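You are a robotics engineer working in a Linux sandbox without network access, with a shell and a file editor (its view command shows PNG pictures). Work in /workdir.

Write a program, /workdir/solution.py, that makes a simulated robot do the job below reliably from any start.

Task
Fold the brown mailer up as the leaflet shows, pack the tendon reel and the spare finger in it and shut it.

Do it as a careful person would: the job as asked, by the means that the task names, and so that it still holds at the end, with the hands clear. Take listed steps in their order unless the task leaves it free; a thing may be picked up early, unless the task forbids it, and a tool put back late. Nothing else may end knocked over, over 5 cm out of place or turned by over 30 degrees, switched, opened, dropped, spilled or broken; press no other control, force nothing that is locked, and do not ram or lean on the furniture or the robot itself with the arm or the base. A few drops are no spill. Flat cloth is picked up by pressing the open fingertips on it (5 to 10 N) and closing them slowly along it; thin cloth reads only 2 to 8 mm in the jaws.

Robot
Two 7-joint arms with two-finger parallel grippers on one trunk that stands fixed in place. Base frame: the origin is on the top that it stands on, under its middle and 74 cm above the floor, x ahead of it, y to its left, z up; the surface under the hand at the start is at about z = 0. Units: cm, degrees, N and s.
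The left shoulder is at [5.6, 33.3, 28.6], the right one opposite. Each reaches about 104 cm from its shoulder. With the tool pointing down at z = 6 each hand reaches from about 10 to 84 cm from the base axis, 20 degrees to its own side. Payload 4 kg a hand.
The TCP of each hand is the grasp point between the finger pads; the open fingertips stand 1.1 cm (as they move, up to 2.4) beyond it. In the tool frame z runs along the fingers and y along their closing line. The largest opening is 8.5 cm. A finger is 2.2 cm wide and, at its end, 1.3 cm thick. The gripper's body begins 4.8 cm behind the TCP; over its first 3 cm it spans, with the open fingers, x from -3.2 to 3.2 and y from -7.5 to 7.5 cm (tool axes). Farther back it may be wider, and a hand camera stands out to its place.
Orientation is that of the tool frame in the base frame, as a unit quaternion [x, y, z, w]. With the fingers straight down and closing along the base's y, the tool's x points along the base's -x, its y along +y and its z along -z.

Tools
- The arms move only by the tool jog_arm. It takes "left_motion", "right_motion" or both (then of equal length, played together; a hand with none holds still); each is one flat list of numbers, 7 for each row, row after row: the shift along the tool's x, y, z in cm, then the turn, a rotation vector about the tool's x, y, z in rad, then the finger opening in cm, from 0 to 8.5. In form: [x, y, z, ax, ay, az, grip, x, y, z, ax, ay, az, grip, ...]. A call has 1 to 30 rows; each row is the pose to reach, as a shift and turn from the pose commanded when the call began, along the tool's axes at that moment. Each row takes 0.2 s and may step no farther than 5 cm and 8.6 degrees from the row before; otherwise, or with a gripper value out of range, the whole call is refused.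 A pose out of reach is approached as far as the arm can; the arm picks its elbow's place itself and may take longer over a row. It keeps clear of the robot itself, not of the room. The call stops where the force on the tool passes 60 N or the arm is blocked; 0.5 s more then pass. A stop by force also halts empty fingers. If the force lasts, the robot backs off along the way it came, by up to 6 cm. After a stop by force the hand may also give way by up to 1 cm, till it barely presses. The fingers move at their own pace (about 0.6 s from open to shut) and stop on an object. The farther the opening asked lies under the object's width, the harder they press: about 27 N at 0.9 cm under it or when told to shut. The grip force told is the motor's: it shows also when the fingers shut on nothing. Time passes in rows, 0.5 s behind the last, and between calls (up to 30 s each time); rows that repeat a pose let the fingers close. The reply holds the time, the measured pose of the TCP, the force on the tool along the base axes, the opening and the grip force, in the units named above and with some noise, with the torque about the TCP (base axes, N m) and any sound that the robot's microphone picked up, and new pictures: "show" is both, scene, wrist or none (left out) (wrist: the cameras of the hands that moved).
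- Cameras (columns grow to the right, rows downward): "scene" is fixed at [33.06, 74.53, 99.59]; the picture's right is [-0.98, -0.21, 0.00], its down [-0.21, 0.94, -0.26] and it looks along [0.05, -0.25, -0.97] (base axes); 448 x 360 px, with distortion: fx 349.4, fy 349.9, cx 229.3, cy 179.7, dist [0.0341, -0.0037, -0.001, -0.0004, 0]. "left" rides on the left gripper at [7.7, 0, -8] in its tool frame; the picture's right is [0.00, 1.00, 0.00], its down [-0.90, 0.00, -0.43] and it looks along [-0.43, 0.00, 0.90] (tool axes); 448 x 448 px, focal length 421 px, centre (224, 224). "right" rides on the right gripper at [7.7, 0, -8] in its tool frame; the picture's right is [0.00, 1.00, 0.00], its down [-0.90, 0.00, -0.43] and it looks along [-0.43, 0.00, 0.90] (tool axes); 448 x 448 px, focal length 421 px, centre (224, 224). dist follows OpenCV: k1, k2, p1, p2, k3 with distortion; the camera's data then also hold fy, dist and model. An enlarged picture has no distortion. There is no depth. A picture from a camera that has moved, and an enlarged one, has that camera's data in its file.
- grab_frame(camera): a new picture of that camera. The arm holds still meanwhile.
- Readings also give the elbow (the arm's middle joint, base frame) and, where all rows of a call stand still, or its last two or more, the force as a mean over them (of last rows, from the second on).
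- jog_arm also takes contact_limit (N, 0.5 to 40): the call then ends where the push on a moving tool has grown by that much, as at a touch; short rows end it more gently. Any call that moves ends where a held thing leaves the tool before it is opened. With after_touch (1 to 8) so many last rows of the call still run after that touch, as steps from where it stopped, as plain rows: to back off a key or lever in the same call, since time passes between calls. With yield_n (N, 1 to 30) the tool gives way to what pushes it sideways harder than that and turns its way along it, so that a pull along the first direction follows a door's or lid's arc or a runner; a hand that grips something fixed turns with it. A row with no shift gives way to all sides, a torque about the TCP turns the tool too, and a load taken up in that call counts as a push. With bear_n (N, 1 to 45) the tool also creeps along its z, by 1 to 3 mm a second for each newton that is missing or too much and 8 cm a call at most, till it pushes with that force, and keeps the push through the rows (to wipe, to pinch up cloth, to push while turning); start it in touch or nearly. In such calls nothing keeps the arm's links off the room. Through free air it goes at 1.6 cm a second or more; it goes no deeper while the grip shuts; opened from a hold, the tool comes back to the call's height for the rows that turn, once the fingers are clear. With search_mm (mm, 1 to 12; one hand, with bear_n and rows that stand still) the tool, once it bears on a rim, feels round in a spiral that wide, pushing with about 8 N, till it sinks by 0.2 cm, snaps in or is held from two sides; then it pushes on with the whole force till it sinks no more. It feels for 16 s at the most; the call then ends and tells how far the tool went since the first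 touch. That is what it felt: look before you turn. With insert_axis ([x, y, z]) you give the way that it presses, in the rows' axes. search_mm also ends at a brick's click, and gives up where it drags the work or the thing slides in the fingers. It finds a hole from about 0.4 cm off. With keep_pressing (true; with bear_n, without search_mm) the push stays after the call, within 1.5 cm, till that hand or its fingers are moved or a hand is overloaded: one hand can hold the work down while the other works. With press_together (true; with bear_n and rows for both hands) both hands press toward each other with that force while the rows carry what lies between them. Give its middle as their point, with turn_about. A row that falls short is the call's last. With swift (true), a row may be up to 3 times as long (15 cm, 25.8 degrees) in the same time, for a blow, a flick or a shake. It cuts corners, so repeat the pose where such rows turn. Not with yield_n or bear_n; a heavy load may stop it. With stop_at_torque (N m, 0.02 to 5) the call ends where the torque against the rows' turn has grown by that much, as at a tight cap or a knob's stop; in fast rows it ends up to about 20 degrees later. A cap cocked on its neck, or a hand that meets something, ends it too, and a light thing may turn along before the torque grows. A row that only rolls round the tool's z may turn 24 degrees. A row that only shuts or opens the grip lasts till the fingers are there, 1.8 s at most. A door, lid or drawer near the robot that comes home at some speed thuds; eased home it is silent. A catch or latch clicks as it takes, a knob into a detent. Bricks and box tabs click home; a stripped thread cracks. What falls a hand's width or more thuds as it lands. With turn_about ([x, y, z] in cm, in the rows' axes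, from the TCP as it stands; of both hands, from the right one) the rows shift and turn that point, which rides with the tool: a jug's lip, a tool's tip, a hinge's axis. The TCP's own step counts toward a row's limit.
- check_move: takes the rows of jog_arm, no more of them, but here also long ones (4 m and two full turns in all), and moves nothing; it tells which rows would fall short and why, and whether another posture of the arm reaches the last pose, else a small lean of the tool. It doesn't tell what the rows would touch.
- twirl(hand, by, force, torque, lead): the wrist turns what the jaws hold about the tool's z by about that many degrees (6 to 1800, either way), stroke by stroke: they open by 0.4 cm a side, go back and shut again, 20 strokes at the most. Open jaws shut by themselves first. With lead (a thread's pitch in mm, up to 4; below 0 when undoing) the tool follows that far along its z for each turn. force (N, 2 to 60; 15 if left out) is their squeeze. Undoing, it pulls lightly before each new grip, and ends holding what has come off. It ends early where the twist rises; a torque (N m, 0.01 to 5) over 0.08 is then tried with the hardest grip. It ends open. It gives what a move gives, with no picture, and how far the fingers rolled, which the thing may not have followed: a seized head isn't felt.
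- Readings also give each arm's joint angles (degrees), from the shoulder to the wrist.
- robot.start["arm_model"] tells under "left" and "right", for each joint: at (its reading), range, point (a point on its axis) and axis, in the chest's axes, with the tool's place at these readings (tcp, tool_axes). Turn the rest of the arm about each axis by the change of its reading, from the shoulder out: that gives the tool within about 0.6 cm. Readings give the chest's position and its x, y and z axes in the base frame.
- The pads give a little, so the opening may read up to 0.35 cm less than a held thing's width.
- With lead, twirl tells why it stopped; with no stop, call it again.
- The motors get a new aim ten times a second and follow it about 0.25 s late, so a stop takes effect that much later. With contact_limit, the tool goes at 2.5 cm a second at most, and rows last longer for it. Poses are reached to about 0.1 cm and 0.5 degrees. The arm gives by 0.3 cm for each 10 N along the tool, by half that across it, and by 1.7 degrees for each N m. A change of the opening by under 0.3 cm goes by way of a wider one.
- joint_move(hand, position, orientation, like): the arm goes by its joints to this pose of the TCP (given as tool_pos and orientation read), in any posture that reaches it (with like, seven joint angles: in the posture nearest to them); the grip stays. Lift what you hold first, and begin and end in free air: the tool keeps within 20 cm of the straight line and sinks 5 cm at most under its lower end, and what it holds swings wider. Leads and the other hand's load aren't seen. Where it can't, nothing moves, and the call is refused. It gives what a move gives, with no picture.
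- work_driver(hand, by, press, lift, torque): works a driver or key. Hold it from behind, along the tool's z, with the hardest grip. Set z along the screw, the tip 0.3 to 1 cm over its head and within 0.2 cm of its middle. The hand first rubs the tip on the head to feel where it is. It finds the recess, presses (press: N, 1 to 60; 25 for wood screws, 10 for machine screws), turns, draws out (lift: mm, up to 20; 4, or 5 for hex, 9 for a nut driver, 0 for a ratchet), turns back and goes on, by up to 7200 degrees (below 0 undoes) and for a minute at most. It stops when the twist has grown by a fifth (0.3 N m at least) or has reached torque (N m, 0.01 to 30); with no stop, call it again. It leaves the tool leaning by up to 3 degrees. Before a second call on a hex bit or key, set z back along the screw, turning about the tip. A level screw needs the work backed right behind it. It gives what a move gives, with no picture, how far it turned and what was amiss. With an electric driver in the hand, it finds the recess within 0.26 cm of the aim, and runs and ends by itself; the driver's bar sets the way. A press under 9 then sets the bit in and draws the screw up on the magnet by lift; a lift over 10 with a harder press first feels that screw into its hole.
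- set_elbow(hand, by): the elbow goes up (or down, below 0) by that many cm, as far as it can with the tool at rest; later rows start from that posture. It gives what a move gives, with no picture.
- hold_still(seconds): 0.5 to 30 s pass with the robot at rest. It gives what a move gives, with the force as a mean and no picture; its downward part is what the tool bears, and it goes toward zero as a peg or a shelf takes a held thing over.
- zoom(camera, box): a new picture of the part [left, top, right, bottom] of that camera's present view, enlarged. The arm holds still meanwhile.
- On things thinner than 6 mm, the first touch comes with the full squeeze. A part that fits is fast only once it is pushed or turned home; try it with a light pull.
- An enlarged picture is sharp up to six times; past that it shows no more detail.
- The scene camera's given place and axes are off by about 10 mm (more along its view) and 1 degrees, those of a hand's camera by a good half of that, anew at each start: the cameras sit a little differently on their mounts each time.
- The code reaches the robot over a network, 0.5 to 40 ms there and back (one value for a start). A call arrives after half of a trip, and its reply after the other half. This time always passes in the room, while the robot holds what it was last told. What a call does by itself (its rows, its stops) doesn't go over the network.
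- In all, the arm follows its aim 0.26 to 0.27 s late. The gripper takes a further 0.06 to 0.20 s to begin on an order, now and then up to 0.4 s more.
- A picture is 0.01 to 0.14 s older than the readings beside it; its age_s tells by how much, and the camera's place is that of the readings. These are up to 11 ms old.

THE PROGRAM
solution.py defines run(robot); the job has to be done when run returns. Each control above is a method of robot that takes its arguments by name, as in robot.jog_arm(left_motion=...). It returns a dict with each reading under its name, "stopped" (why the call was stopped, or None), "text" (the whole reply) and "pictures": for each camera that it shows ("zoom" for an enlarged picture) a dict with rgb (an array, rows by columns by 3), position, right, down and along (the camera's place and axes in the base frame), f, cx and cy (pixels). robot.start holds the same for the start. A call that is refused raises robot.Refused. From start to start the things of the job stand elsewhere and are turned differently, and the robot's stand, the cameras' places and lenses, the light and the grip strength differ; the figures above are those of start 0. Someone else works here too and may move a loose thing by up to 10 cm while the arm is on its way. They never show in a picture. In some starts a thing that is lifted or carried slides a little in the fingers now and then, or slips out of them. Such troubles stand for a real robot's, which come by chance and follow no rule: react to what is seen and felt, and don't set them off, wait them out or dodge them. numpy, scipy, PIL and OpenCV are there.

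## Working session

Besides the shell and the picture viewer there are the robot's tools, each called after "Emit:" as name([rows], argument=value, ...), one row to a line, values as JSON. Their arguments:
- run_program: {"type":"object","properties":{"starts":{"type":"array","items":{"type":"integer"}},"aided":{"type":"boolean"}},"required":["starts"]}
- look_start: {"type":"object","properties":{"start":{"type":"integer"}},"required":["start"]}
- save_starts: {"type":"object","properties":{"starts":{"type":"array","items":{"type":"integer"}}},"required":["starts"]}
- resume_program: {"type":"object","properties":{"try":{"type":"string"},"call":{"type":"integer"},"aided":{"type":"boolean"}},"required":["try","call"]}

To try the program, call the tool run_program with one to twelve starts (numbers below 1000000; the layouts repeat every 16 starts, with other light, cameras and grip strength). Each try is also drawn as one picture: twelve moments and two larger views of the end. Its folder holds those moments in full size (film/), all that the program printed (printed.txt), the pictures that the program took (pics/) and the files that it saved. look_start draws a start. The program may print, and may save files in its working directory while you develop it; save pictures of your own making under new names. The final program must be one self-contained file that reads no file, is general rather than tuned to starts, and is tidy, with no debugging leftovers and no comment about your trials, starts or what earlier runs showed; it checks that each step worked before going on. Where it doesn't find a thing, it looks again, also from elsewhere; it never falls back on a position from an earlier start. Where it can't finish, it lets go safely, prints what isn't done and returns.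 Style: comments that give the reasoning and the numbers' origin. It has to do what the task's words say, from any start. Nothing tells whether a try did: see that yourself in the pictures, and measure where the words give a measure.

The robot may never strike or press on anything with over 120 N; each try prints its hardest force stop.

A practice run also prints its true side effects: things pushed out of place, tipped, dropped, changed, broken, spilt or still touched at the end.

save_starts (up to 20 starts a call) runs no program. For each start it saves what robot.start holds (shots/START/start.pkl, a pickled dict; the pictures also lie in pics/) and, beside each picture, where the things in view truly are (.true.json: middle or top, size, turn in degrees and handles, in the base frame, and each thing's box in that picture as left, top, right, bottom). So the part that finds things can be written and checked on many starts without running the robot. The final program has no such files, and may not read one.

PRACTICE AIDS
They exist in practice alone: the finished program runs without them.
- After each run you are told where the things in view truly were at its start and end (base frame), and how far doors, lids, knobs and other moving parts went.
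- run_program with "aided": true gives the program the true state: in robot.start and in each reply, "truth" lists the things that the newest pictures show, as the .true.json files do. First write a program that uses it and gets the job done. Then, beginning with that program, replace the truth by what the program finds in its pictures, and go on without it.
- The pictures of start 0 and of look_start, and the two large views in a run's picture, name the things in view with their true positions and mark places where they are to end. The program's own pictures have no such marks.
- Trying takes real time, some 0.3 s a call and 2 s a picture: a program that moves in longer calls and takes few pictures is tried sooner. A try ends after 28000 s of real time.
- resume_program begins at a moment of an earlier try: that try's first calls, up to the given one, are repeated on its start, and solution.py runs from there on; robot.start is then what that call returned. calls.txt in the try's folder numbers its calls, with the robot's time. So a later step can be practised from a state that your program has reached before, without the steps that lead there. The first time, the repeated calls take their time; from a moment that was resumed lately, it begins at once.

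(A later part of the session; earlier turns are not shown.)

```bash
cd /workdir && cat src/a_core.py src/b_strokes.py
```

```text
"""Fold the brown mailer as its leaflet shows, pack the reel and the spare finger, and shut it.

One hand holds the card while the other bends one crease at a time.  Every bend is a stroke
written in the mailer's own frame; a small planner picks the hand, its lean and the hold, and
slides the card to a better place on the table when nothing fits where it lies.
Units: cm, degrees, N, s.
"""
import functools
import itertools
from collections import namedtuple

import cv2
import numpy as np
from scipy import ndimage, optimize, sparse
from scipy.sparse.csgraph import dijkstra
from scipy.spatial.transform import Rotation

X, Y, Z = np.eye(3)
HANDS = ('left', 'right')
OTHER = {'left': 'right', 'right': 'left'}
SIGN = {'left': -1, 'right': 1}          # of the mailer's sides, along its own X


class Trouble(Exception):
    """A step cannot be done or did not work."""


# ---------------------------------------------------------------------------- small geometry

def norm(v):
    return np.sqrt((np.asarray(v) ** 2).sum(-1))


def unit(v):
    return np.asarray(v, float) / norm(v)[..., None]


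def rot(axis, degrees):
    """Rotation matrices about one axis; degrees may be an array."""
    x, y, z = unit(axis)
    cross = np.array([[0, -z, y], [z, 0, -x], [-y, x, 0]])
    a = np.radians(degrees)[..., None, None]
    return np.eye(3) + np.sin(a) * cross + (1 - np.cos(a)) * (cross @ cross)


def apply(R, v):
    return (R @ np.asarray(v, float)[..., None])[..., 0]


def rotvec(R):
    return Rotation.from_matrix(R).as_rotvec()


def wrap(degrees):
    return (np.asarray(degrees) + 180) % 360 - 180


def heading(v):
    return np.degrees(np.arctan2(v[..., 1], v[..., 0]))


def ramp(x, start, end):
    """0 before start, 1 after end, linear between."""
    return float(np.clip((x - start) / (end - start), 0, 1))


def upright(yaw):
    """The tool pointing straight down, its x (the camera's side) towards this heading."""
    return rot(Z, yaw) @ np.diag([1., -1., -1.])


def leaned(R, towards, degrees):
    """The tool R with its wrist leaned towards a level direction."""
    return rot((-towards[1], towards[0], 0), degrees) @ R


def lean_of(R):
    return np.degrees(np.arccos(np.clip(-R[..., 2, 2], -1, 1)))


def to_world(site, points):
    """Mailer frame to base frame; a site is the mailer's (x, y, yaw)."""
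    site = np.asarray(site, float)
    return apply(rot(Z, site[..., 2]), points) + site * [1, 1, 0]


# ---------------------------------------------------------------------------- the card
# Mailer frame: origin under the middle of the base, +Y towards the lid, +X to its right.
# The outline and the creases were measured in rectified close-ups of the flat blank.

CARD = 0.24                               # thickness; the creases lie at half of it
HALF_X, HALF_Y, HEIGHT = 8.7, 5.1, 6.05   # creases round the base, and the walls' height
LID, TUCK, WING_X, EAR_X = 10.0, 5.5, 7.75, 8.4
SIDE_END = 21.25                          # free edge of an inner wall in the flat blank
Panel = namedtuple('Panel', 'parent crease out outline')   # out: from the crease, when flat


def _panels():
    def both(half):
        return np.array(half + [(-x, y) for x, y in half[::-1]])

    panels = {
        'base': Panel(None, 0, Y, both([(8.7, -5.1), (8.7, 5.1)])),
        'front wall': Panel('base', 5.1, -Y, both([(8.4, -11.15), (8.4, -5.1)])),
        'back wall': Panel('base', 5.1, Y, both([(8.4, 5.1), (8.4, 11.15)])),
        'lid': Panel('back wall', 11.15, Y, both([(7.75, 11.15), (7.75, 21.15)])),
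        'tuck flap': Panel('lid', 21.15, Y, both([(7.3, 21.15), (7.3, 24.4), (6.65, 26.0), (5.0, 26.65)])),
    }
    ear = np.array([(8.4, 5.4), (13.15, 5.4), (13.15, 9.4), (10.7, 10.9), (8.4, 11.0)])
    wing = np.array([(7.75, 11.4), (8.6, 11.5), (10.7, 12.9), (13.0, 15.6), (13.0, 18.8), (7.75, 20.6)])
    for side, s in SIGN.items():
        for name, parent, crease, outline in (
                ('front ear', 'front wall', EAR_X, ear * [1, -1]),
                ('back ear', 'back wall', EAR_X, ear),
                ('lid wing', 'lid', WING_X, wing),
                ('outer wall', 'base', 8.7, [(8.7, -5.2), (14.75, -5.2), (14.75, 5.2), (8.7, 5.2)]),
                ('wall top', f'{side} outer wall', 14.75, [(14.75, -4.9), (15.35, -4.9), (15.35, 4.9), (14.75, 4.9)]),
                ('inner wall', f'{side} wall top', 15.35, [(15.35, -4.85), (21.25, -4.65), (21.25, 4.65), (15.35, 4.85)])):
            panels[f'{side} {name}'] = Panel(parent, crease, s * X, np.array(outline) * [s, 1])
    return panels


PANELS = _panels()


def along_outline(outline, spacing):
    """Points round a closed polygon, about so far apart."""
    ends = np.roll(outline, -1, 0)
    return np.concatenate([np.linspace(a, b, int(np.ceil(norm(b - a) / spacing)), endpoint=False)
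                           for a, b in zip(outline, ends)])


def within(outline, points, margin=0.):
    contour = outline.astype('f4')
    return np.array([cv2.pointPolygonTest(contour, (float(x), float(y)), True) > margin for x, y in points], bool)


def _dots(outline):
    """Rim and face of a panel as points, closer together than the hand's thinnest link (1.3)."""
    low, high = outline.min(0), outline.max(0)
    grid = np.mgrid[low[0]:high[0]:1.1, low[1]:high[1]:1.1].reshape(2, -1).T
    return np.concatenate([along_outline(outline, 0.8), grid[within(outline, grid, 0.4)]])


DOTS = {name: _dots(panel.outline) for name, panel in PANELS.items()}


@functools.lru_cache(maxsize=4096)
def _hinge(name, degrees):
    out, crease = PANELS[name].out, PANELS[name].crease
    turn = rot(np.cross(out, Z), degrees)
    pivot = out * crease + Z * CARD / 2
    return turn, pivot - turn @ pivot


def placement(name, folds):
    """(R, t) that take a panel from the flat blank to where these fold angles put it."""
    R, t = np.eye(3), np.zeros(3)
    while name != 'base':
        if folds.get(name):
            turn, shift = _hinge(name, float(folds[name]))
            R, t = turn @ R, turn @ t + shift
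        name = PANELS[name].parent
    return R, t


def on_panel(name, flat, folds, level=CARD / 2):
    """Where points of the flat blank are; level 0 is the outer face and CARD the inner one."""
    R, t = placement(name, folds)
    flat = np.asarray(flat, float)
    return flat @ R[:, :2].T + R[:, 2] * level + t


def raised_dots(folds, names=PANELS):
    """Points of the card that stand above the table, in the mailer frame."""
    dots = np.concatenate([on_panel(name, DOTS[name], folds) for name in names])
    return np.concatenate([dots[dots[:, 2] > 0.5], [[0, 0, -99]]])


# ---------------------------------------------------------------------------- hand and arm
# Sizes in the tool frame, from side views of the gripper and from touching the table with it.

PAD_X, PAD_Y = 1.1, 0.72                  # half width and thickness of a fingertip
OPEN = 8.5
Pose = namedtuple('Pose', 'p R grip')


def tip_z(grip):
    """How far the fingertips stand beyond the TCP; they swing back as they open."""
    return np.interp(grip, [0, 2, 4, 6, 8.5], [2.4, 2.43, 2.25, 1.87, 1.09])


@functools.lru_cache(maxsize=256)
def hand_boxes(grip):
    """The hand as boxes (x0, x1, |y|0, |y|1, z0, z1); the first two are the finger's end."""
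    t, h = tip_z(grip), grip / 2
    return np.array([
        (-1.1, 1.1, h, h + 0.72, t - 3.7, t),                    # pad
        (-0.8, 0.8, h + 0.6, h + 1.4, t - 3.6, t - 0.55),        # back of the finger
        (-1.95, 1.95, h + 0.1, h + 1.7, t - 4.8, t - 3.3),       # its joint
        (-0.8, 0.8, h + 1.4, h + 3.1, t - 5.7, t - 4.1),         # its lever
        (-1.95, 1.95, h * 0.7, h + 1.3, -6.5, t - 4.6),          # inner link
        (-1.3, 1.3, 6.0, 7.45, -6.5, -2.9),                      # outer link: stays out when shut
        (-1.95, 1.95, -1, 2.8, -6.5, -4.8),                      # palm
        (-1.95, 1.95, -1, 7.0, -9.7, -6.3),
        (-5.3, 0, -1, 1.6, -12.5, -8.3),                         # plug
        (-4.0, 4.0, -1, 4.0, -31, -9.5),                         # body and wrist
        (4.0, 10.6, -1, 1.6, -13, -8.0),                         # hand camera
        (3.0, 8.4, -1, 4.9, -17.5, -13.8)])                      # the wrist's own camera housing


def hand_gap(pose, dots, parts=slice(None)):
    """Least distance, axis by axis, from some parts of the hand to a set of points."""
    q = ((dots - pose.p) @ pose.R).astype('f4')
    q[:, 1] = abs(q[:, 1])
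    q = q[(abs(q[:, 0] - 2.6) < 11) & (q[:, 1] < 10.5) & (q[:, 2] < 5.5)].T[:, :, None]
    if not q.size:
        return 3.
    b = hand_boxes(pose.grip)[parts].T.astype('f4')
    return min(3., float(np.maximum(b[0::2, None] - q, q - b[1::2, None]).max(0).min()))


def lowest_link(pose):
    """Height of the hand's lowest point other than the fingers' ends."""
    b = hand_boxes(pose.grip)[2:]
    x, y, z = pose.R[2]
    return pose.p[2] + ((b[:, :2] * x).min(1) - b[:, 3] * abs(y) + (b[:, 4:] * z).min(1)).min()


# The same hand as balls (x, y, z, radius) for the rougher tests against the room and the other arm.
BALLS = np.array([(0, s * y, z, r) for s in (1, -1)
                  for y, z, r in ((0.6, 1.0, 1.3), (1.2, -2.0, 2.2), (6.7, -4.0, 1.5), (5.8, -7.6, 2.4))]
                 + [(0, 0, -7, 3.4), (-0.6, 0, -11.5, 5.0), (8.5, 0, -10.2, 2.6), (6, 2.6, -15.6, 2.9),
                    (6, -2.6, -15.6, 2.9), (0, 0, -18, 4.5), (0, 0, -24.5, 4.9), (0, 0, -31, 6.0)])
BALL_SPREAD = np.zeros((len(BALLS), 3))
BALL_SPREAD[[0, 1, 4, 5], 1] = 0.5, 0.5, -0.5, -0.5             # the fingers' balls move with the opening
LINK_RADII = np.array([5.3] * 10)
ARM_RADII = np.concatenate([BALLS[:, 3], LINK_RADII])

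# The arm, from robot.start['arm_model']: shoulder, upper arm, forearm, wrist centre to TCP.
SHOULDER = {'left': np.array([6, 33, 28.58]), 'right': np.array([6, -33, 28.58])}
UPPER_ARM, FOREARM, WRIST = 42.08, 31.43, 30.95


def hand_balls(p, R, grip):
    local = BALLS[:, :3] + np.asarray(grip)[..., None, None] * BALL_SPREAD
    return p[..., None, :] + local @ np.swapaxes(R, -1, -2)


def posture(hand, p, R):
    """Elbow, wrist and ease of the arm with its elbow up, as the robot carries it.

    Ease is the least margin to a joint's limit, in cm or in steps of 3 to 5 degrees; it is
    negative where the pose should not be asked for.
    """
    axis = R[..., 2]
    wrist = p - WRIST * axis
    span = norm(wrist - SHOULDER[hand])
    towards = (wrist - SHOULDER[hand]) / span[..., None]
    level = norm(towards[..., :2]) + 1e-9
    cosine = np.clip((UPPER_ARM ** 2 + span ** 2 - FOREARM ** 2) / (2 * UPPER_ARM * span), -1, 1)
    up = (Z - towards * towards[..., 2:]) / level[..., None]
    elbow = SHOULDER[hand] + UPPER_ARM * (towards * cosine[..., None] + up * np.sqrt(1 - cosine ** 2)[..., None])
    fore = np.einsum('...i,...ij->...j', unit(wrist - elbow), R)     # the forearm in tool axes
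    bend = np.degrees(np.arccos(np.clip(fore[..., 2], -1, 1)))       # joint 6
    roll = heading(fore)                                             # joint 7
    sideways = (towards[..., 0] * axis[..., 1] - towards[..., 1] * axis[..., 0]) / level
    under = (unit(wrist - elbow) * up).sum(-1) * (axis * towards).sum(-1) \
        - (unit(wrist - elbow) * towards).sum(-1) * (axis * up).sum(-1)
    twist = np.degrees(np.arctan2(abs(sideways), under))             # joint 5
    ease = np.minimum.reduce([71.5 - span, span - 25.5, span * level - 12,
                              (113 - bend) / 3, (bend - 14) / 3, (160 - abs(roll)) / 4, (110 - twist) / 5,
                              (165 - abs(heading(towards))) / 5])
    return elbow, wrist, ease


def arm_balls(hand, p, R, grip, elbow=None):
    """Centres of the balls of hand, forearm and upper arm (ARM_RADII), and the arm's ease."""
    usual, wrist, ease = posture(hand, p, R)
    elbow = (usual if elbow is None else elbow)[..., None, :]
    fore = elbow + (wrist[..., None, :] - elbow) * np.linspace(0, 0.8, 5)[:, None]
    upper = SHOULDER[hand] + (elbow - SHOULDER[hand]) * np.linspace(0.17, 0.83, 5)[:, None]
    return np.concatenate([hand_balls(p, R, grip), fore, upper], -2), ease


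def balls_gap(a, a_radii, b, b_radii):
    """Least gap between two sets of balls; leading axes broadcast."""
    squared = (a ** 2).sum(-1)[..., :, None] + (b ** 2).sum(-1)[..., None, :] - 2 * a @ np.swapaxes(b, -1, -2)
    return (np.sqrt(np.maximum(squared, 0)) - a_radii[:, None] - b_radii).min((-1, -2))


# ---------------------------------------------------------------------------- holds
# The blank weighs a quarter of a newton, so the second hand has to hold it for every bend.
# Two fingertips set apart keep it from pivoting.

Hold = namedtuple('Hold', 'kind side pose hover')


def backed_off(pose, by):
    return pose._replace(p=pose.p - pose.R[:, 2] * by)


def swivelled(pose, pivot, turn):
    return Pose(pivot + turn @ (pose.p - pivot), turn @ pose.R, pose.grip)


def press(kind, side, spot, yaw, lean, grip):
    """Both fingertips on a spot of the card; the tool leans about the line through them."""
    R = upright(yaw)
    R = leaned(R, R[:, 0], lean)
    tip = np.array(spot, float) + Z * PAD_X * abs(np.sin(np.radians(lean)))
    pose = Pose(tip - R[:, 2] * tip_z(grip), R, grip)
    return Hold(kind, side, pose, pose._replace(p=pose.p + Z * 2.5 - R[:, 2] * 2.5))


ERECT = {'back wall': 85, 'front wall': 88, 'lid': -43}     # how the box stands once its sides are locked


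def on_lid_end(folds, x, camera, depth, grip=0):
    """The jaws round the tuck flap, in line with it, so deep from its free edge."""
    R = leaned(upright(camera), Y, 90 - folds['back wall'] - folds['lid'] - folds.get('tuck flap', 0))
    return Pose(on_panel('tuck flap', (x, 21.15 + TUCK - depth), folds) - R[:, 2] * tip_z(0), R, grip)


def _holds():
    holds = []
    leans = (-38, -20, 0, 20, 35)
    # One tip on the base, behind the reach of the overbent front wall, yet far enough from the
    # back crease that lifting the wall (3 N) cannot prise the base up.
    for x, angle, turn, lean in itertools.product((-6.5, 0, 6.5), range(0, 181, 30), (-90, 90), leans):
        spot = np.array([x, 2.0, CARD]) + rot(Z, angle) @ X * 3.5
        if abs(spot[0]) <= 6.6:
            holds.append(press('base', None, spot, angle + turn, lean, 6.3))
    for side, s in SIGN.items():
        for yaw, lean in itertools.product(range(0, 360, 30), leans):
            grip = 5 + 1.8 * np.cos(np.radians(yaw)) ** 2        # the flap is wider than it is long
            holds.append(press('flap', side, (17.7 * s, 0, CARD), yaw, lean, grip))
        for yaw, lean in itertools.product((0, 180), (0, 15, 30, 45)):
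            R = leaned(upright(yaw), s * X, lean)
            for x in (2.5, 4, 5.5):                               # beside the thumb notch
                pose = Pose(np.array([x * s, -HALF_Y, 3.0]) - R[:, 2] * tip_z(0), R, 0)
                holds.append(Hold('pinch', side, pose, backed_off(Pose(pose.p - Y * 1.0, R, 5.6), 7)))
        # On top of a finished side: the tips lie across its outer edge and leave the wing room to pass.
< truncated lines 344-536 >
        """At first the hand leans outwards, which keeps its inner finger above the outer wall."""
        x, z = edge(0, rolled)
        pose, now = at(x + away, z + up - below, grip, 0, rolled)
        return swivelled(pose, out * x + Z * z, rot(np.cross(Z, out), 18 * ramp(rolled, 40, 10))), now

    path = [lifting(0, 1.2, 5), lifting(0, 1.2), lifting(0)] + [lifting(rolled, -0.1) for rolled in range(2, 47, 4)]
    (x, z), (shut_x, shut_z) = edge(0, 46), edge(0, 90)
    centre, depth = shut_x - CARD / 2, shut_z - (z - below)
    for share in (0.2, 0.4, 0.6, 0.8, 1, 1, 1, 1):
        opening = grip * (1 - share)
        path.append(at((x - grip / 2) * (1 - share) + centre * share + opening / 2, z - below, opening, 0, 45 + 45 * share))
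    for raised in [*range(6, 91, 6), 90, 90, 90]:
        x, z = edge(raised, 90 - raised)
        path.append(at(x - CARD / 2, z - depth, 0, raised, 90 - raised))
    path += [at(x + 0.8 * opening, z - depth, opening, 90 - 6 * opening, 6 * opening) for opening in (1.7, 3.4, 5.1, grip, grip)]
    return path + [at(x + 0.8 * grip, z + 1.5, grip, 40, 36)]


def roll_stroke(side, folds, y, camera, lean):
    """Roll a raised side's inner wall over the ears and squeeze until its tab clicks home.

    One finger of the half open jaws leads the inner wall over.  By then the other one has come
    down outside the outer wall, and shutting the jaws finishes the fold.
    """
    out, R, grip = SIGN[side] * X, leaned(upright(camera), Y, lean), 4.6

    def leading(raised, rolled, away=0.):
        now = side_folds(side, folds, raised, rolled)
        x, z = side_point(side, now, 2.3)
        slope = np.radians(raised + rolled)
        shoulder = max(0.68 * np.sin(slope) + 0.55 * np.cos(slope), 0) / max(np.sin(slope), 0.5)
        return astride(R, out, x + shoulder + away + PAD_Y + grip, y, z, grip), now

    def squeezing(opening, height, slack, rolled):
        x = HALF_X + CARD / 2 + slack - max(0.84 - opening, 0) / 2
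        return astride(R, out, x, y, height, opening), side_folds(side, folds, 90, rolled)

    start = leading(40, 36, 2)
    path = [(backed_off(start[0], 4), start[1]), start]
    path += [leading(*state) for state in ((40, 36), (45, 38), (50, 40), (54, 44), (58, 49), (62, 55), (65, 62), (68, 69), (70, 76),
                                           (72, 83), (74, 90), (75, 97), (77, 103))]
    path += [squeezing(*row) for row in ((grip, 5.8, 1.2, 96), (grip, 5.4, 0.6, 100), (grip, 4.7, 0.3, 110), (grip, 4.0, 0.3, 119),
                                         (4.2, 3.4, 0.3, 128), (3.4, 3.0, 0.3, 140), (2.6, 3.0, 0.3, 150),
                                         (1.8, 3.0, 0.2, 162), (1.2, 3.0, 0.1, 172))]
    path += [squeezing(0.6, 3.0, 0, 180)] * 3 + [squeezing(0.6, height, 0, 180) for height in (2.8, 2.6, 2.4, 2.2, 2.2)]
    opened = squeezing(3.0, 3.0, 1.08, 180)
    return path + [opened] * 3 + [(backed_off(opened[0], 7), opened[1])]


def wing_stroke(name, folds, yaw, outward, forward):
    """Lift a wing's edge on the flank of the shut fingers, then lay it flat on the lid with their tip."""
    out, furthest, rest = PANELS[name].out, 175, 92
    R = leaned(leaned(upright(yaw), out, outward), -Y, forward)
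    shaft = -R[:, 2] @ placement('lid', folds)[0]                 # towards the wrist, in the lid's axes
    flush = np.degrees(np.arctan2(shaft[2], shaft @ out))         # the wing's angle when it lies along the fingers

    def at(angle, pressing=True):
        now, level = {**folds, name: angle}, {**folds, name: max(angle, flush)}
        edge = [on_panel(name, (out[0] * 13, 17.2), state) for state in (now, level)]
        pose = pushing(name, (out[0] * (13 - 1.6), 17.2 - 1.6 * shaft[1]), level, R)
        return pose._replace(p=pose.p + edge[0] - edge[1]), {**folds, name: angle if pressing else max(angle, rest)}

    below = at(-14)[0]
    easing = [at(angle, False) for angle in range(furthest - 15, rest - 20, -15)]
    return ([(below._replace(p=below.p + out * 3 + Z), folds), (below, folds)]
            + [at(angle) for angle in [*range(0, furthest, 10)] + [furthest] * 12]
            + easing + [(backed_off(easing[-1][0], 5), easing[-1][1])])


def tuck_stroke(folds, x, camera):
    """Take the tuck flap in the jaws and turn it up, no further than square.

    What it has left of its spring presses on the front wall and is what keeps the lid shut.
    No hold is needed: the leaning lid passes the moment on to the table.
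    """
    furthest, rest = 100, 48

    def at(angle, grip=0, depth=3.):
        now = {**folds, 'tuck flap': angle}
        return on_lid_end(now, x, camera, depth, grip), now

    path = [at(0, OPEN, depth) for depth in (-3, 3)] + [at(0, grip) for grip in (6, 4, 2, 0, 0, 0, 0)]
    path += [at(angle) for angle in [*range(6, furthest, 6)] + [furthest] * 4 + [*range(furthest - 7, rest, -7)]]
    return path + [at(rest, grip) for grip in (2, 4, 6, 6)] + [at(rest, 6, -3)]


def shut_stroke(folds, x, camera, sideways):
    """Bring the lid over with one fingertip while the other keeps the tuck flap bent.

    The flap's edge only clears the front wall when it is bent to 106 degrees, more than it keeps
    by itself.  Lid and flap form a roof, and the half open jaws come down on its two slopes.
    """
    loose, first = folds['tuck flap'], folds['back wall'] + folds['lid'] - 90

    def at(tilt, tuck, lean, behind=1.2, grip=OPEN):
        """The lid leans forward by `tilt`, the hand back by `lean`; the rear tip is so far `behind` the ridge."""
        wall = np.interp(tilt, [first, -25], [folds['back wall'], 91])
        now = {**folds, 'back wall': wall, 'lid': 90 + tilt - wall, 'tuck flap': tuck}
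        R = leaned(leaned(upright(camera), X, sideways), Y, lean)
        corner = R @ [-PAD_X * np.sign(round(R[2, 0], 3)), np.sign(R[1, 1]) * grip / 2, tip_z(grip)]
        return Pose(on_panel('lid', (x, 21.15 - behind), now, 0) - corner, R, grip), now

    def roof(tilt, tuck, lean, down):
        """The front tip is so far down the flap; the rule of sines gives the rest."""
        front, rear, ridge = np.sin(np.radians([tilt + tuck - 90 + lean, 90 - tilt - lean, tuck]))
        return at(tilt, tuck, lean, down * front / rear, down * ridge / rear + 0.1)

    start = at(first, loose, 46)[0]
    start = start._replace(p=start.p + Y * 1.5 - Z)
    path = [(backed_off(start, 7), folds), (start, folds)]
    path += [at(tilt, loose, np.interp(tilt, [first, 22], [46, 38])) for tilt in range(first, 22, 7)]
    path += [at(22, loose, 38, grip=grip) for grip in (7, 5.5, 4.7, 4.7)]
    knots = np.array([(24, loose, 32, 3.6), (32, 62, 18, 3.6), (39, 76, 8, 3.6), (45, 90, 0, 3.6), (49, 102, 0, 3.6), (52, 111, 0, 3.5),
                      (58, 111, 0, 2.9), (64, 110, 0, 2.35), (70, 104, 0, 1.8)])
    path += [roof(*row) for a, b in zip(knots, knots[1:]) for row in np.linspace(a, b, 3, endpoint=False)]
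    path += [at(tilt, 100, 0, 5.25, grip) for tilt, grip in ((70, 5.1), (72, 5.3), (74, 5.6), (76, 5.9), (77, 6.2), (78, 6.5), (79, 6.8), (80, 6.8))]
    path += [at(tilt, 90, 0, 5.25, 6.8) for tilt in (83, 86, 88, 90, 91, 91, 91, 91)]
    return path + [(backed_off(path[-1][0], 5), path[-1][1])]


# ---------------------------------------------------------------------------- steps

def some(items, count):
    """So many items spread evenly over a list, with both of its ends."""
    return [items[k] for k in np.linspace(0, len(items) - 1, count).round().astype(int)]


def stacked(poses):
    return Pose(*(np.array(part, float) for part in zip(*poses)))


class Step:
    """One bend, with all the strokes and holds that keep clear of the card and of each other."""

    def __init__(self, kind, subject, folds, touched, make, choices, may_hold):
        self.kind, self.subject, self.before = kind, subject, folds
        self.touched, self.make, self.choices, self.may_hold = touched, make, list(choices), may_hold
        self.after = make(*self.choices[0])[-1][1]
        self.strokes = None

    def prepare(self):
        if self.strokes is not None:
            return self
        states = [folds for _, folds in self.make(*self.choices[0])]
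        keys = sorted({0, 1, *some(range(2, len(states)), 22)})
        others = [name for name in PANELS if name not in self.touched]
        dots = {k: (raised_dots(states[k], self.touched), raised_dots(states[k], others)) for k in keys}
        self.strokes, room = [], []
        for choice in self.choices:
            stroke = [pose for pose, _ in self.make(*choice)]
            gap = min(hand_gap(stroke[0]._replace(p=p), dots[0][1]) for p in np.linspace(stroke[0].p, stroke[1].p, 4))
            for k in keys:
                # The links may graze the flap that is being pushed; it gives way.
                gap = min(gap, hand_gap(stroke[k], dots[k][0], slice(2, None)) + 0.6,
                          hand_gap(stroke[k], dots[k][1]), lowest_link(stroke[k]) - CARD)
                if gap < 0.3:
                    break
            else:
                self.strokes.append(stroke)
                room.append(gap)
        self.stroke_room = np.array(room)
        self.keys = stacked([stacked([stroke[0], *some(stroke[1:], 7)]) for stroke in self.strokes])

        if not self.may_hold:
            self.holds, self.apart, self.twist = [None], np.full((len(room), 1), 9.), np.zeros((len(room), 1))
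            return self

        swept = np.concatenate([part for k in keys for part in dots[k]])
        self.holds, room = [], []
        for hold in filter(self.may_hold, HOLDS):
            gripped = {'pinch': ['front wall'], 'lid': ['lid', 'tuck flap'], 'rim': [f'{hold.side} {part}' for part in (
                'outer wall', 'wall top', 'inner wall', 'front ear', 'back ear')]}.get(hold.kind, [])
            rest = np.concatenate([raised_dots(states[k], set(PANELS) - set(gripped)) for k in keys]) if gripped else swept
            opened = hold.pose._replace(grip=hold.hover.grip)
            gap = min(hand_gap(opened, np.concatenate(dots[0]), slice(2, None)), hand_gap(hold.pose, rest) + (0.5 if hold.kind == 'rim' else 0.2),
                      hand_gap(hold.hover, np.concatenate(dots[0])), lowest_link(hold.pose) - CARD)
            if gap >= 0.3:
                self.holds.append(hold)
                room.append(gap)
        self.hold_room = np.array(room)
        self.hold_poses = stacked([hold.pose for hold in self.holds])
        self.hovers = stacked([hold.hover for hold in self.holds])
        holder = hand_balls(*self.hold_poses)[:, None]
        radii = BALLS[:, 3] + 1.0 * (BALLS[:, 2] < -20)           # the robot keeps its wrists further apart
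        self.apart = np.array([balls_gap(hand_balls(*stacked(some(stroke, 16))), radii, holder, radii).min(1)
                               for stroke in self.strokes])
        waiting = hand_balls(*stacked([stroke[0] for stroke in self.strokes]))[:, None]
        self.apart = np.minimum(self.apart, balls_gap(waiting, radii, hand_balls(*self.hovers), radii))
        # A push that passes the holder at a distance twists the card under it; it slips near 130 N cm.
        self.twist = np.zeros_like(self.apart)
        if self.kind == 'wall':
            tips = [poses.p + poses.R[..., 2] * 2 for poses in (stacked([stroke[2] for stroke in self.strokes]), self.hold_poses)]
            self.twist = abs(tips[0][:, None, 0] - tips[1][:, 0]) * LIFTS[self.subject].push
            self.apart = np.minimum(self.apart, (105 - self.twist) / 10)
        return self


def wall_step(name, folds):
    front = name == 'front wall'
    choices = itertools.product((-5.5, -2.6, 2.6, 5.5) if front else (-3.8, 3.8), (-90, 90), (0, -14, 14, -28, 28), (0, 10))
    touched = [name] if front else [name, 'lid', 'tuck flap']
    return Step('wall', name, folds, touched, lambda *choice: wall_stroke(name, folds, *choice), choices,
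                lambda hold: hold.kind == ('base' if front else 'flap'))


def upright_step(folds):
    choices = itertools.product((-4, 0, 4), (0, 180), (0, -12, 12))
    return Step('upright', 'back wall', folds, ['back wall', 'lid', 'tuck flap'], lambda *choice: upright_stroke(folds, *choice),
                choices, lambda hold: hold.kind == 'flap')


def ear_step(side, end, folds):
    name = f'{side} {end} ear'
    if end == 'front':
        choices = [(yaw, [(0, *lean)] * 5) for yaw in range(0, 360, 30) for lean in itertools.product((0, 18, 34), (-15, 0, 15))]
    else:
        choices = [(yaw, [(0, *first), (-10, 48, 5), (-33, 24 + last / 2, -5), (-58, 9 + last, -13), (turn, last, -20)])
                   for yaw in (-20, -8, 4, 160, 172, 184) for first in ((52, 6), (48, 15)) for last in (3, 17, 30) for turn in (-70, -88)]
    return Step('ear', name, folds, [name], lambda *choice: ear_stroke(name, folds, *choice), choices,
                lambda hold: hold.kind == 'pinch')


def side_step(side, kind, folds):
    touched = [f'{side} {part}' for part in ('outer wall', 'wall top', 'inner wall', 'front ear', 'back ear')]
    choices = itertools.product((-2.4, 2.4) if kind == 'side' else (-1.2, 0, 1.2), (-90, 90), (0, -12, 12, -24, -36))
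    stroke = side_stroke if kind == 'side' else roll_stroke
    return Step(kind, side, folds, touched, lambda *choice: stroke(side, folds, *choice), choices,
                lambda hold: hold.kind == 'pinch')


def wing_step(side, folds):
    name = f'{side} lid wing'
    choices = itertools.product(range(0, 360, 30), (25, 36, 47), (-10, 8, 26))
    return Step('wing', name, folds, [name], lambda *choice: wing_stroke(name, folds, *choice), choices,
                lambda hold: hold.kind == 'lid')


def tuck_step(folds):
    choices = itertools.product((-2.5, 0, 2.5), (0, 180))
    return Step('tuck', 'tuck flap', folds, ['tuck flap'], lambda *choice: tuck_stroke(folds, *choice), choices, None)


def shut_step(folds):
    choices = itertools.product((-2.5, 0, 2.5), (0, 180), (0, -10, 10, -20, 20))
    return Step('shut', 'lid', folds, ['lid', 'tuck flap', 'front wall'], lambda *choice: shut_stroke(folds, *choice),
                choices, lambda hold: hold.kind == 'rim')


def leaflet_steps():
    """The bends in the leaflet's order; the packing comes before the first wing."""
    steps = []

    def add(make, *arguments):
        steps.append(make(*arguments, steps[-1].after if steps else {}))

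    add(wall_step, 'front wall')
    add(wall_step, 'back wall')
    add(upright_step)
    steps[-1].after = {**steps[-1].after, 'front wall': 90}       # from here on it is held upright
    for side, end in itertools.product(SIGN, ('back', 'front')):
        add(ear_step, side, end)
    for side, kind in itertools.product(('right', 'left'), ('side', 'roll')):
        add(side_step, side, kind)
    steps[-1].after = {**steps[-1].after, **ERECT}
    for side in SIGN:
        add(wing_step, side)
    add(tuck_step)
    add(shut_step)
    return steps
```

```bash
cd /workdir && sed -n 280,290p src/a_core.py && sed -n 1,188p src/b_strokes.py
```

```text
    elbow = (usual if elbow is None else elbow)[..., None, :]
    fore = elbow + (wrist[..., None, :] - elbow) * np.linspace(0, 0.8, 5)[:, None]
    upper = SHOULDER[hand] + (elbow - SHOULDER[hand]) * np.linspace(0.17, 0.83, 5)[:, None]
    return np.concatenate([hand_balls(p, R, grip), fore, upper], -2), ease


def balls_gap(a, a_radii, b, b_radii):
    """Least gap between two sets of balls; leading axes broadcast."""
    squared = (a ** 2).sum(-1)[..., :, None] + (b ** 2).sum(-1)[..., None, :] - 2 * a @ np.swapaxes(b, -1, -2)
    return (np.sqrt(np.maximum(squared, 0)) - a_radii[:, None] - b_radii).min((-1, -2))


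# ---------------------------------------------------------------------------- holds
# The blank weighs a quarter of a newton, so the second hand has to hold it for every bend.
# Two fingertips set apart keep it from pivoting.

Hold = namedtuple('Hold', 'kind side pose hover')


def backed_off(pose, by):
    return pose._replace(p=pose.p - pose.R[:, 2] * by)


def swivelled(pose, pivot, turn):
    return Pose(pivot + turn @ (pose.p - pivot), turn @ pose.R, pose.grip)


def press(kind, side, spot, yaw, lean, grip):
    """Both fingertips on a spot of the card; the tool leans about the line through them."""
    R = upright(yaw)
    R = leaned(R, R[:, 0], lean)
    tip = np.array(spot, float) + Z * PAD_X * abs(np.sin(np.radians(lean)))
    pose = Pose(tip - R[:, 2] * tip_z(grip), R, grip)
    return Hold(kind, side, pose, pose._replace(p=pose.p + Z * 2.5 - R[:, 2] * 2.5))


ERECT = {'back wall': 85, 'front wall': 88, 'lid': -43}     # how the box stands once its sides are locked


def on_lid_end(folds, x, camera, depth, grip=0):
    """The jaws round the tuck flap, in line with it, so deep from its free edge."""
    R = leaned(upright(camera), Y, 90 - folds['back wall'] - folds['lid'] - folds.get('tuck flap', 0))
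    return Pose(on_panel('tuck flap', (x, 21.15 + TUCK - depth), folds) - R[:, 2] * tip_z(0), R, grip)


def _holds():
    holds = []
    leans = (-38, -20, 0, 20, 35)
    # One tip on the base, behind the reach of the overbent front wall, yet far enough from the
    # back crease that lifting the wall (3 N) cannot prise the base up.
    for x, angle, turn, lean in itertools.product((-6.5, 0, 6.5), range(0, 181, 30), (-90, 90), leans):
        spot = np.array([x, 2.0, CARD]) + rot(Z, angle) @ X * 3.5
        if abs(spot[0]) <= 6.6:
            holds.append(press('base', None, spot, angle + turn, lean, 6.3))
    for side, s in SIGN.items():
        for yaw, lean in itertools.product(range(0, 360, 30), leans):
            grip = 5 + 1.8 * np.cos(np.radians(yaw)) ** 2        # the flap is wider than it is long
            holds.append(press('flap', side, (17.7 * s, 0, CARD), yaw, lean, grip))
        for yaw, lean in itertools.product((0, 180), (0, 15, 30, 45)):
            R = leaned(upright(yaw), s * X, lean)
            for x in (2.5, 4, 5.5):                               # beside the thumb notch
                pose = Pose(np.array([x * s, -HALF_Y, 3.0]) - R[:, 2] * tip_z(0), R, 0)
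                holds.append(Hold('pinch', side, pose, backed_off(Pose(pose.p - Y * 1.0, R, 5.6), 7)))
        # On top of a finished side: the tips lie across its outer edge and leave the wing room to pass.
        # Leaned further, they would squeeze the box out sideways.
        for yaw, lean, y in itertools.product((0, 180), (15, 22), (0.5, -1)):
            R = leaned(upright(yaw), s * X, lean)
            slope = R[:, 0] * np.sign(R[0, 0]) * s
            tip = np.array([(HALF_X + CARD / 2) * s, y, HEIGHT + CARD]) + slope * (PAD_X - 0.7)
            pose = Pose(tip - R[:, 2] * tip_z(5.5), R, 5.5)
            holds.append(Hold('rim', side, pose, pose._replace(p=pose.p + Z * 1.5 + s * X * 2.5)))
    for x, camera in itertools.product((-2.5, 0, 2.5), (0, 180)):  # deep enough to hold the lid itself
        holds.append(Hold('lid', None, on_lid_end(ERECT, x, camera, 6.6), on_lid_end(ERECT, x, camera, -0.4, OPEN)))
    return holds


HOLDS = _holds()


# ---------------------------------------------------------------------------- strokes
# A crease gives elastically up to 13 degrees, yields at 1 N cm for each cm of its length, and
# when let go keeps 0.56 of the largest bend.  So a flap that is to stand near 90 degrees is
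# bent to about 145.  A stroke is a list of (pose of the tool, fold angles meanwhile).

KEEPS = 0.5
TIP_CORNERS = np.array([(i * x, j * y, z) for i in (1, -1) for j in (1, -1)
                        for x, y, z in ((PAD_X, PAD_Y, 2.4), (0.8, 1.4, 1.85))])


def low_corner(R, out, grip=0):
    """From the TCP to the lowest point of the fingertips' side that faces against `out`."""
    across = int(np.argmax(abs(out @ R[:, :2])))
    half = np.array([PAD_X, grip / 2 + PAD_Y])
    corner = -half * np.sign(R[2, :2].round(3))
    corner[across] = -half[across] * np.sign(out @ R[:, across])
    return R @ np.append(corner, tip_z(grip))


def pushing(name, flat, folds, R):
    """The shut fingers just touching the outer face of a panel at a point of it."""
    normal = -placement(name, folds)[0][:, 2]
    corners = TIP_CORNERS @ R.T
    height = corners @ normal
    weights = np.exp((height.min() - height) / 0.35)             # hands over smoothly between corners
    offset = weights @ corners / weights.sum()
    return Pose(on_panel(name, flat, folds, 0) - offset + normal * (offset @ normal - height.min()), R, 0)


# A flat flap is started by friction on its free edge.  Long flaps bow under that push; `top` is
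# the shape that the first lift ends in, and `rest` what the creases keep of it.
Lift = namedtuple('Lift', 'panel out reach push top rest')
LIFTS = {'front wall': Lift('front wall', -Y, HALF_Y + HEIGHT, 12, {'front wall': 40}, {'front wall': 17}),
         'back wall': Lift('tuck flap', Y, HALF_Y + HEIGHT + LID + TUCK, 4.5,
                           {'back wall': 7, 'lid': 29, 'tuck flap': 8}, {'lid': 6, 'tuck flap': 1})}
ON_PAD = 1.5                              # how far above the fingertip a raised edge is to ride


def swung(lift, folds, inward=0.):
    """From a flat flap's free edge to a point of its outer face, `inward` from that edge."""
    name, reach = lift.panel, lift.reach - inward
    while PANELS[name].crease > reach:
        name = PANELS[name].parent
    return on_panel(name, lift.out[:2] * reach, folds, 0) - lift.out * lift.reach


def first_lift(lift, touching, folds):
    """The poses that start a flat flap: over the table beside its edge, on it, at the edge, and up."""
    beside = touching.p + lift.out * 1.3
    return [(touching._replace(p=p), folds) for p in (beside + Z * 3.5, beside, touching.p, touching.p + swung(lift, lift.top))]


def wall_stroke(name, folds, x, camera, sideways, forward):
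    """Raise the front or the back wall by its free edge and overbend it.

    A fingertip pressed against the edge takes it along an arc by friction.  Once the flap is
    steep, the tip pushes its face.  The back wall is led by the far end of the lid, which bows
    meanwhile.  The tip stays there: sliding towards the wall would buckle the lid's crease.
    """
    lift, front = LIFTS[name], name == 'front wall'
    R = leaned(leaned(upright(camera), X, sideways), -lift.out, forward)
    touching = Pose(lift.out * lift.reach + X * x - low_corner(R, lift.out), R, 0)
    furthest = 143 if front else 134
    rest = {**folds, **({name: 74} if front else {name: 58, 'lid': 16})}

    def at(angle, preload=0.):
        shape = {name: angle}
        if not front:
            shape['lid'] = np.interp(angle, [0, 9, 45, 65, 90], [6, 26, 29, 29, 20])
            shape['tuck flap'] = np.interp(angle, [0, 9, 50, 70], [1, 6, 6, 2])
        steep = ramp(sum(shape.values()), 80 + forward, 95 + forward)
        p = touching.p + swung(lift, shape, preload * (1 - steep) + ON_PAD * steep) + R[:, 2] * ON_PAD * (1 - steep) + Z * 0.2 * steep
        return touching._replace(p=p), {**folds, **shape}

    first = 17 if front else 0
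    angles = np.arange(20, furthest, 7) if front else [1.5, 3, 5, 7, *np.arange(9, furthest, 5)]
    path = first_lift(lift, touching, folds) + [at(first, -1.0)] * 3 + [at(first)]
    path += [at(angle, 0.1 * ramp(angle, 65, 40)) for angle in angles] + [at(furthest)] * 5
    for angle in np.arange(furthest - 8, 61 if front else 45, -8):
        pose, shape = at(angle)
        path.append((pose, shape if angle > rest[name] else rest))
    return path + [(pose._replace(p=pose.p + lift.out + Z * 5), rest)]


def upright_stroke(folds, x, camera, sideways):
    """Set the back wall upright and the lid leaning back, out of the hands' way.

    A leaning wall holds its ears too high for the sides to roll over them.  The jaws take the
    tuck flap deep enough to hold the lid as well, and use the lid as a push rod on the wall.
    """
    R = leaned(upright(camera), X, sideways)
    rest = {**folds, 'back wall': 88, 'lid': -43, 'left back ear': -46, 'right back ear': -46}

    def at(wall, lid, grip=0, further=0.):
        now = {**folds, 'back wall': wall, 'lid': lid}
        along = leaned(R, Y, 90 - wall - lid)
        tip = on_panel('lid', (x, 21.15 + TUCK - 6.6 - further), now)
        return Pose(tip - along[:, 2] * tip_z(0), along, grip), now

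    first = folds['back wall'], folds['lid']
    path = [at(*first, OPEN, further) for further in (-8, -5, -2.5, 0)] + [at(*first, grip) for grip in (6, 4, 2, 0, 0, 0, 0)]
    path += [at(wall, np.interp(wall, [first[0], 70, 90, 150], [first[1], 2, -18, -60])) for wall in range(first[0] + 5, 147, 5)]
    path += [at(*state) for state in ((150, -60), (165, -75), (150, -66), (138, -60), (126, -54), (114, -48), (106, -45))]
    path += [at(106, -45, grip) for grip in (2, 4, 6, OPEN, OPEN)]
    return path + [(at(106, -45, OPEN, further)[0], rest) for further in (-4, -8)]


EAR_KNOTS = (-46, -15, 20, 70, 166)


def ear_stroke(name, folds, yaw, leans):
    """Push an ear round its upright crease with the shut fingers, almost flat against its wall.

    It then rests square.  One that stuck out would ride up the rising side and lay its wall back.
    `leans` lists the hand's turn and its lean (outwards, away from the box) at EAR_KNOTS.
    """
    out, back = PANELS[name].out, 'back' in name
    away, furthest, rest = (Y if back else -Y), 166, 88

    def at(angle, pressing=True):
```

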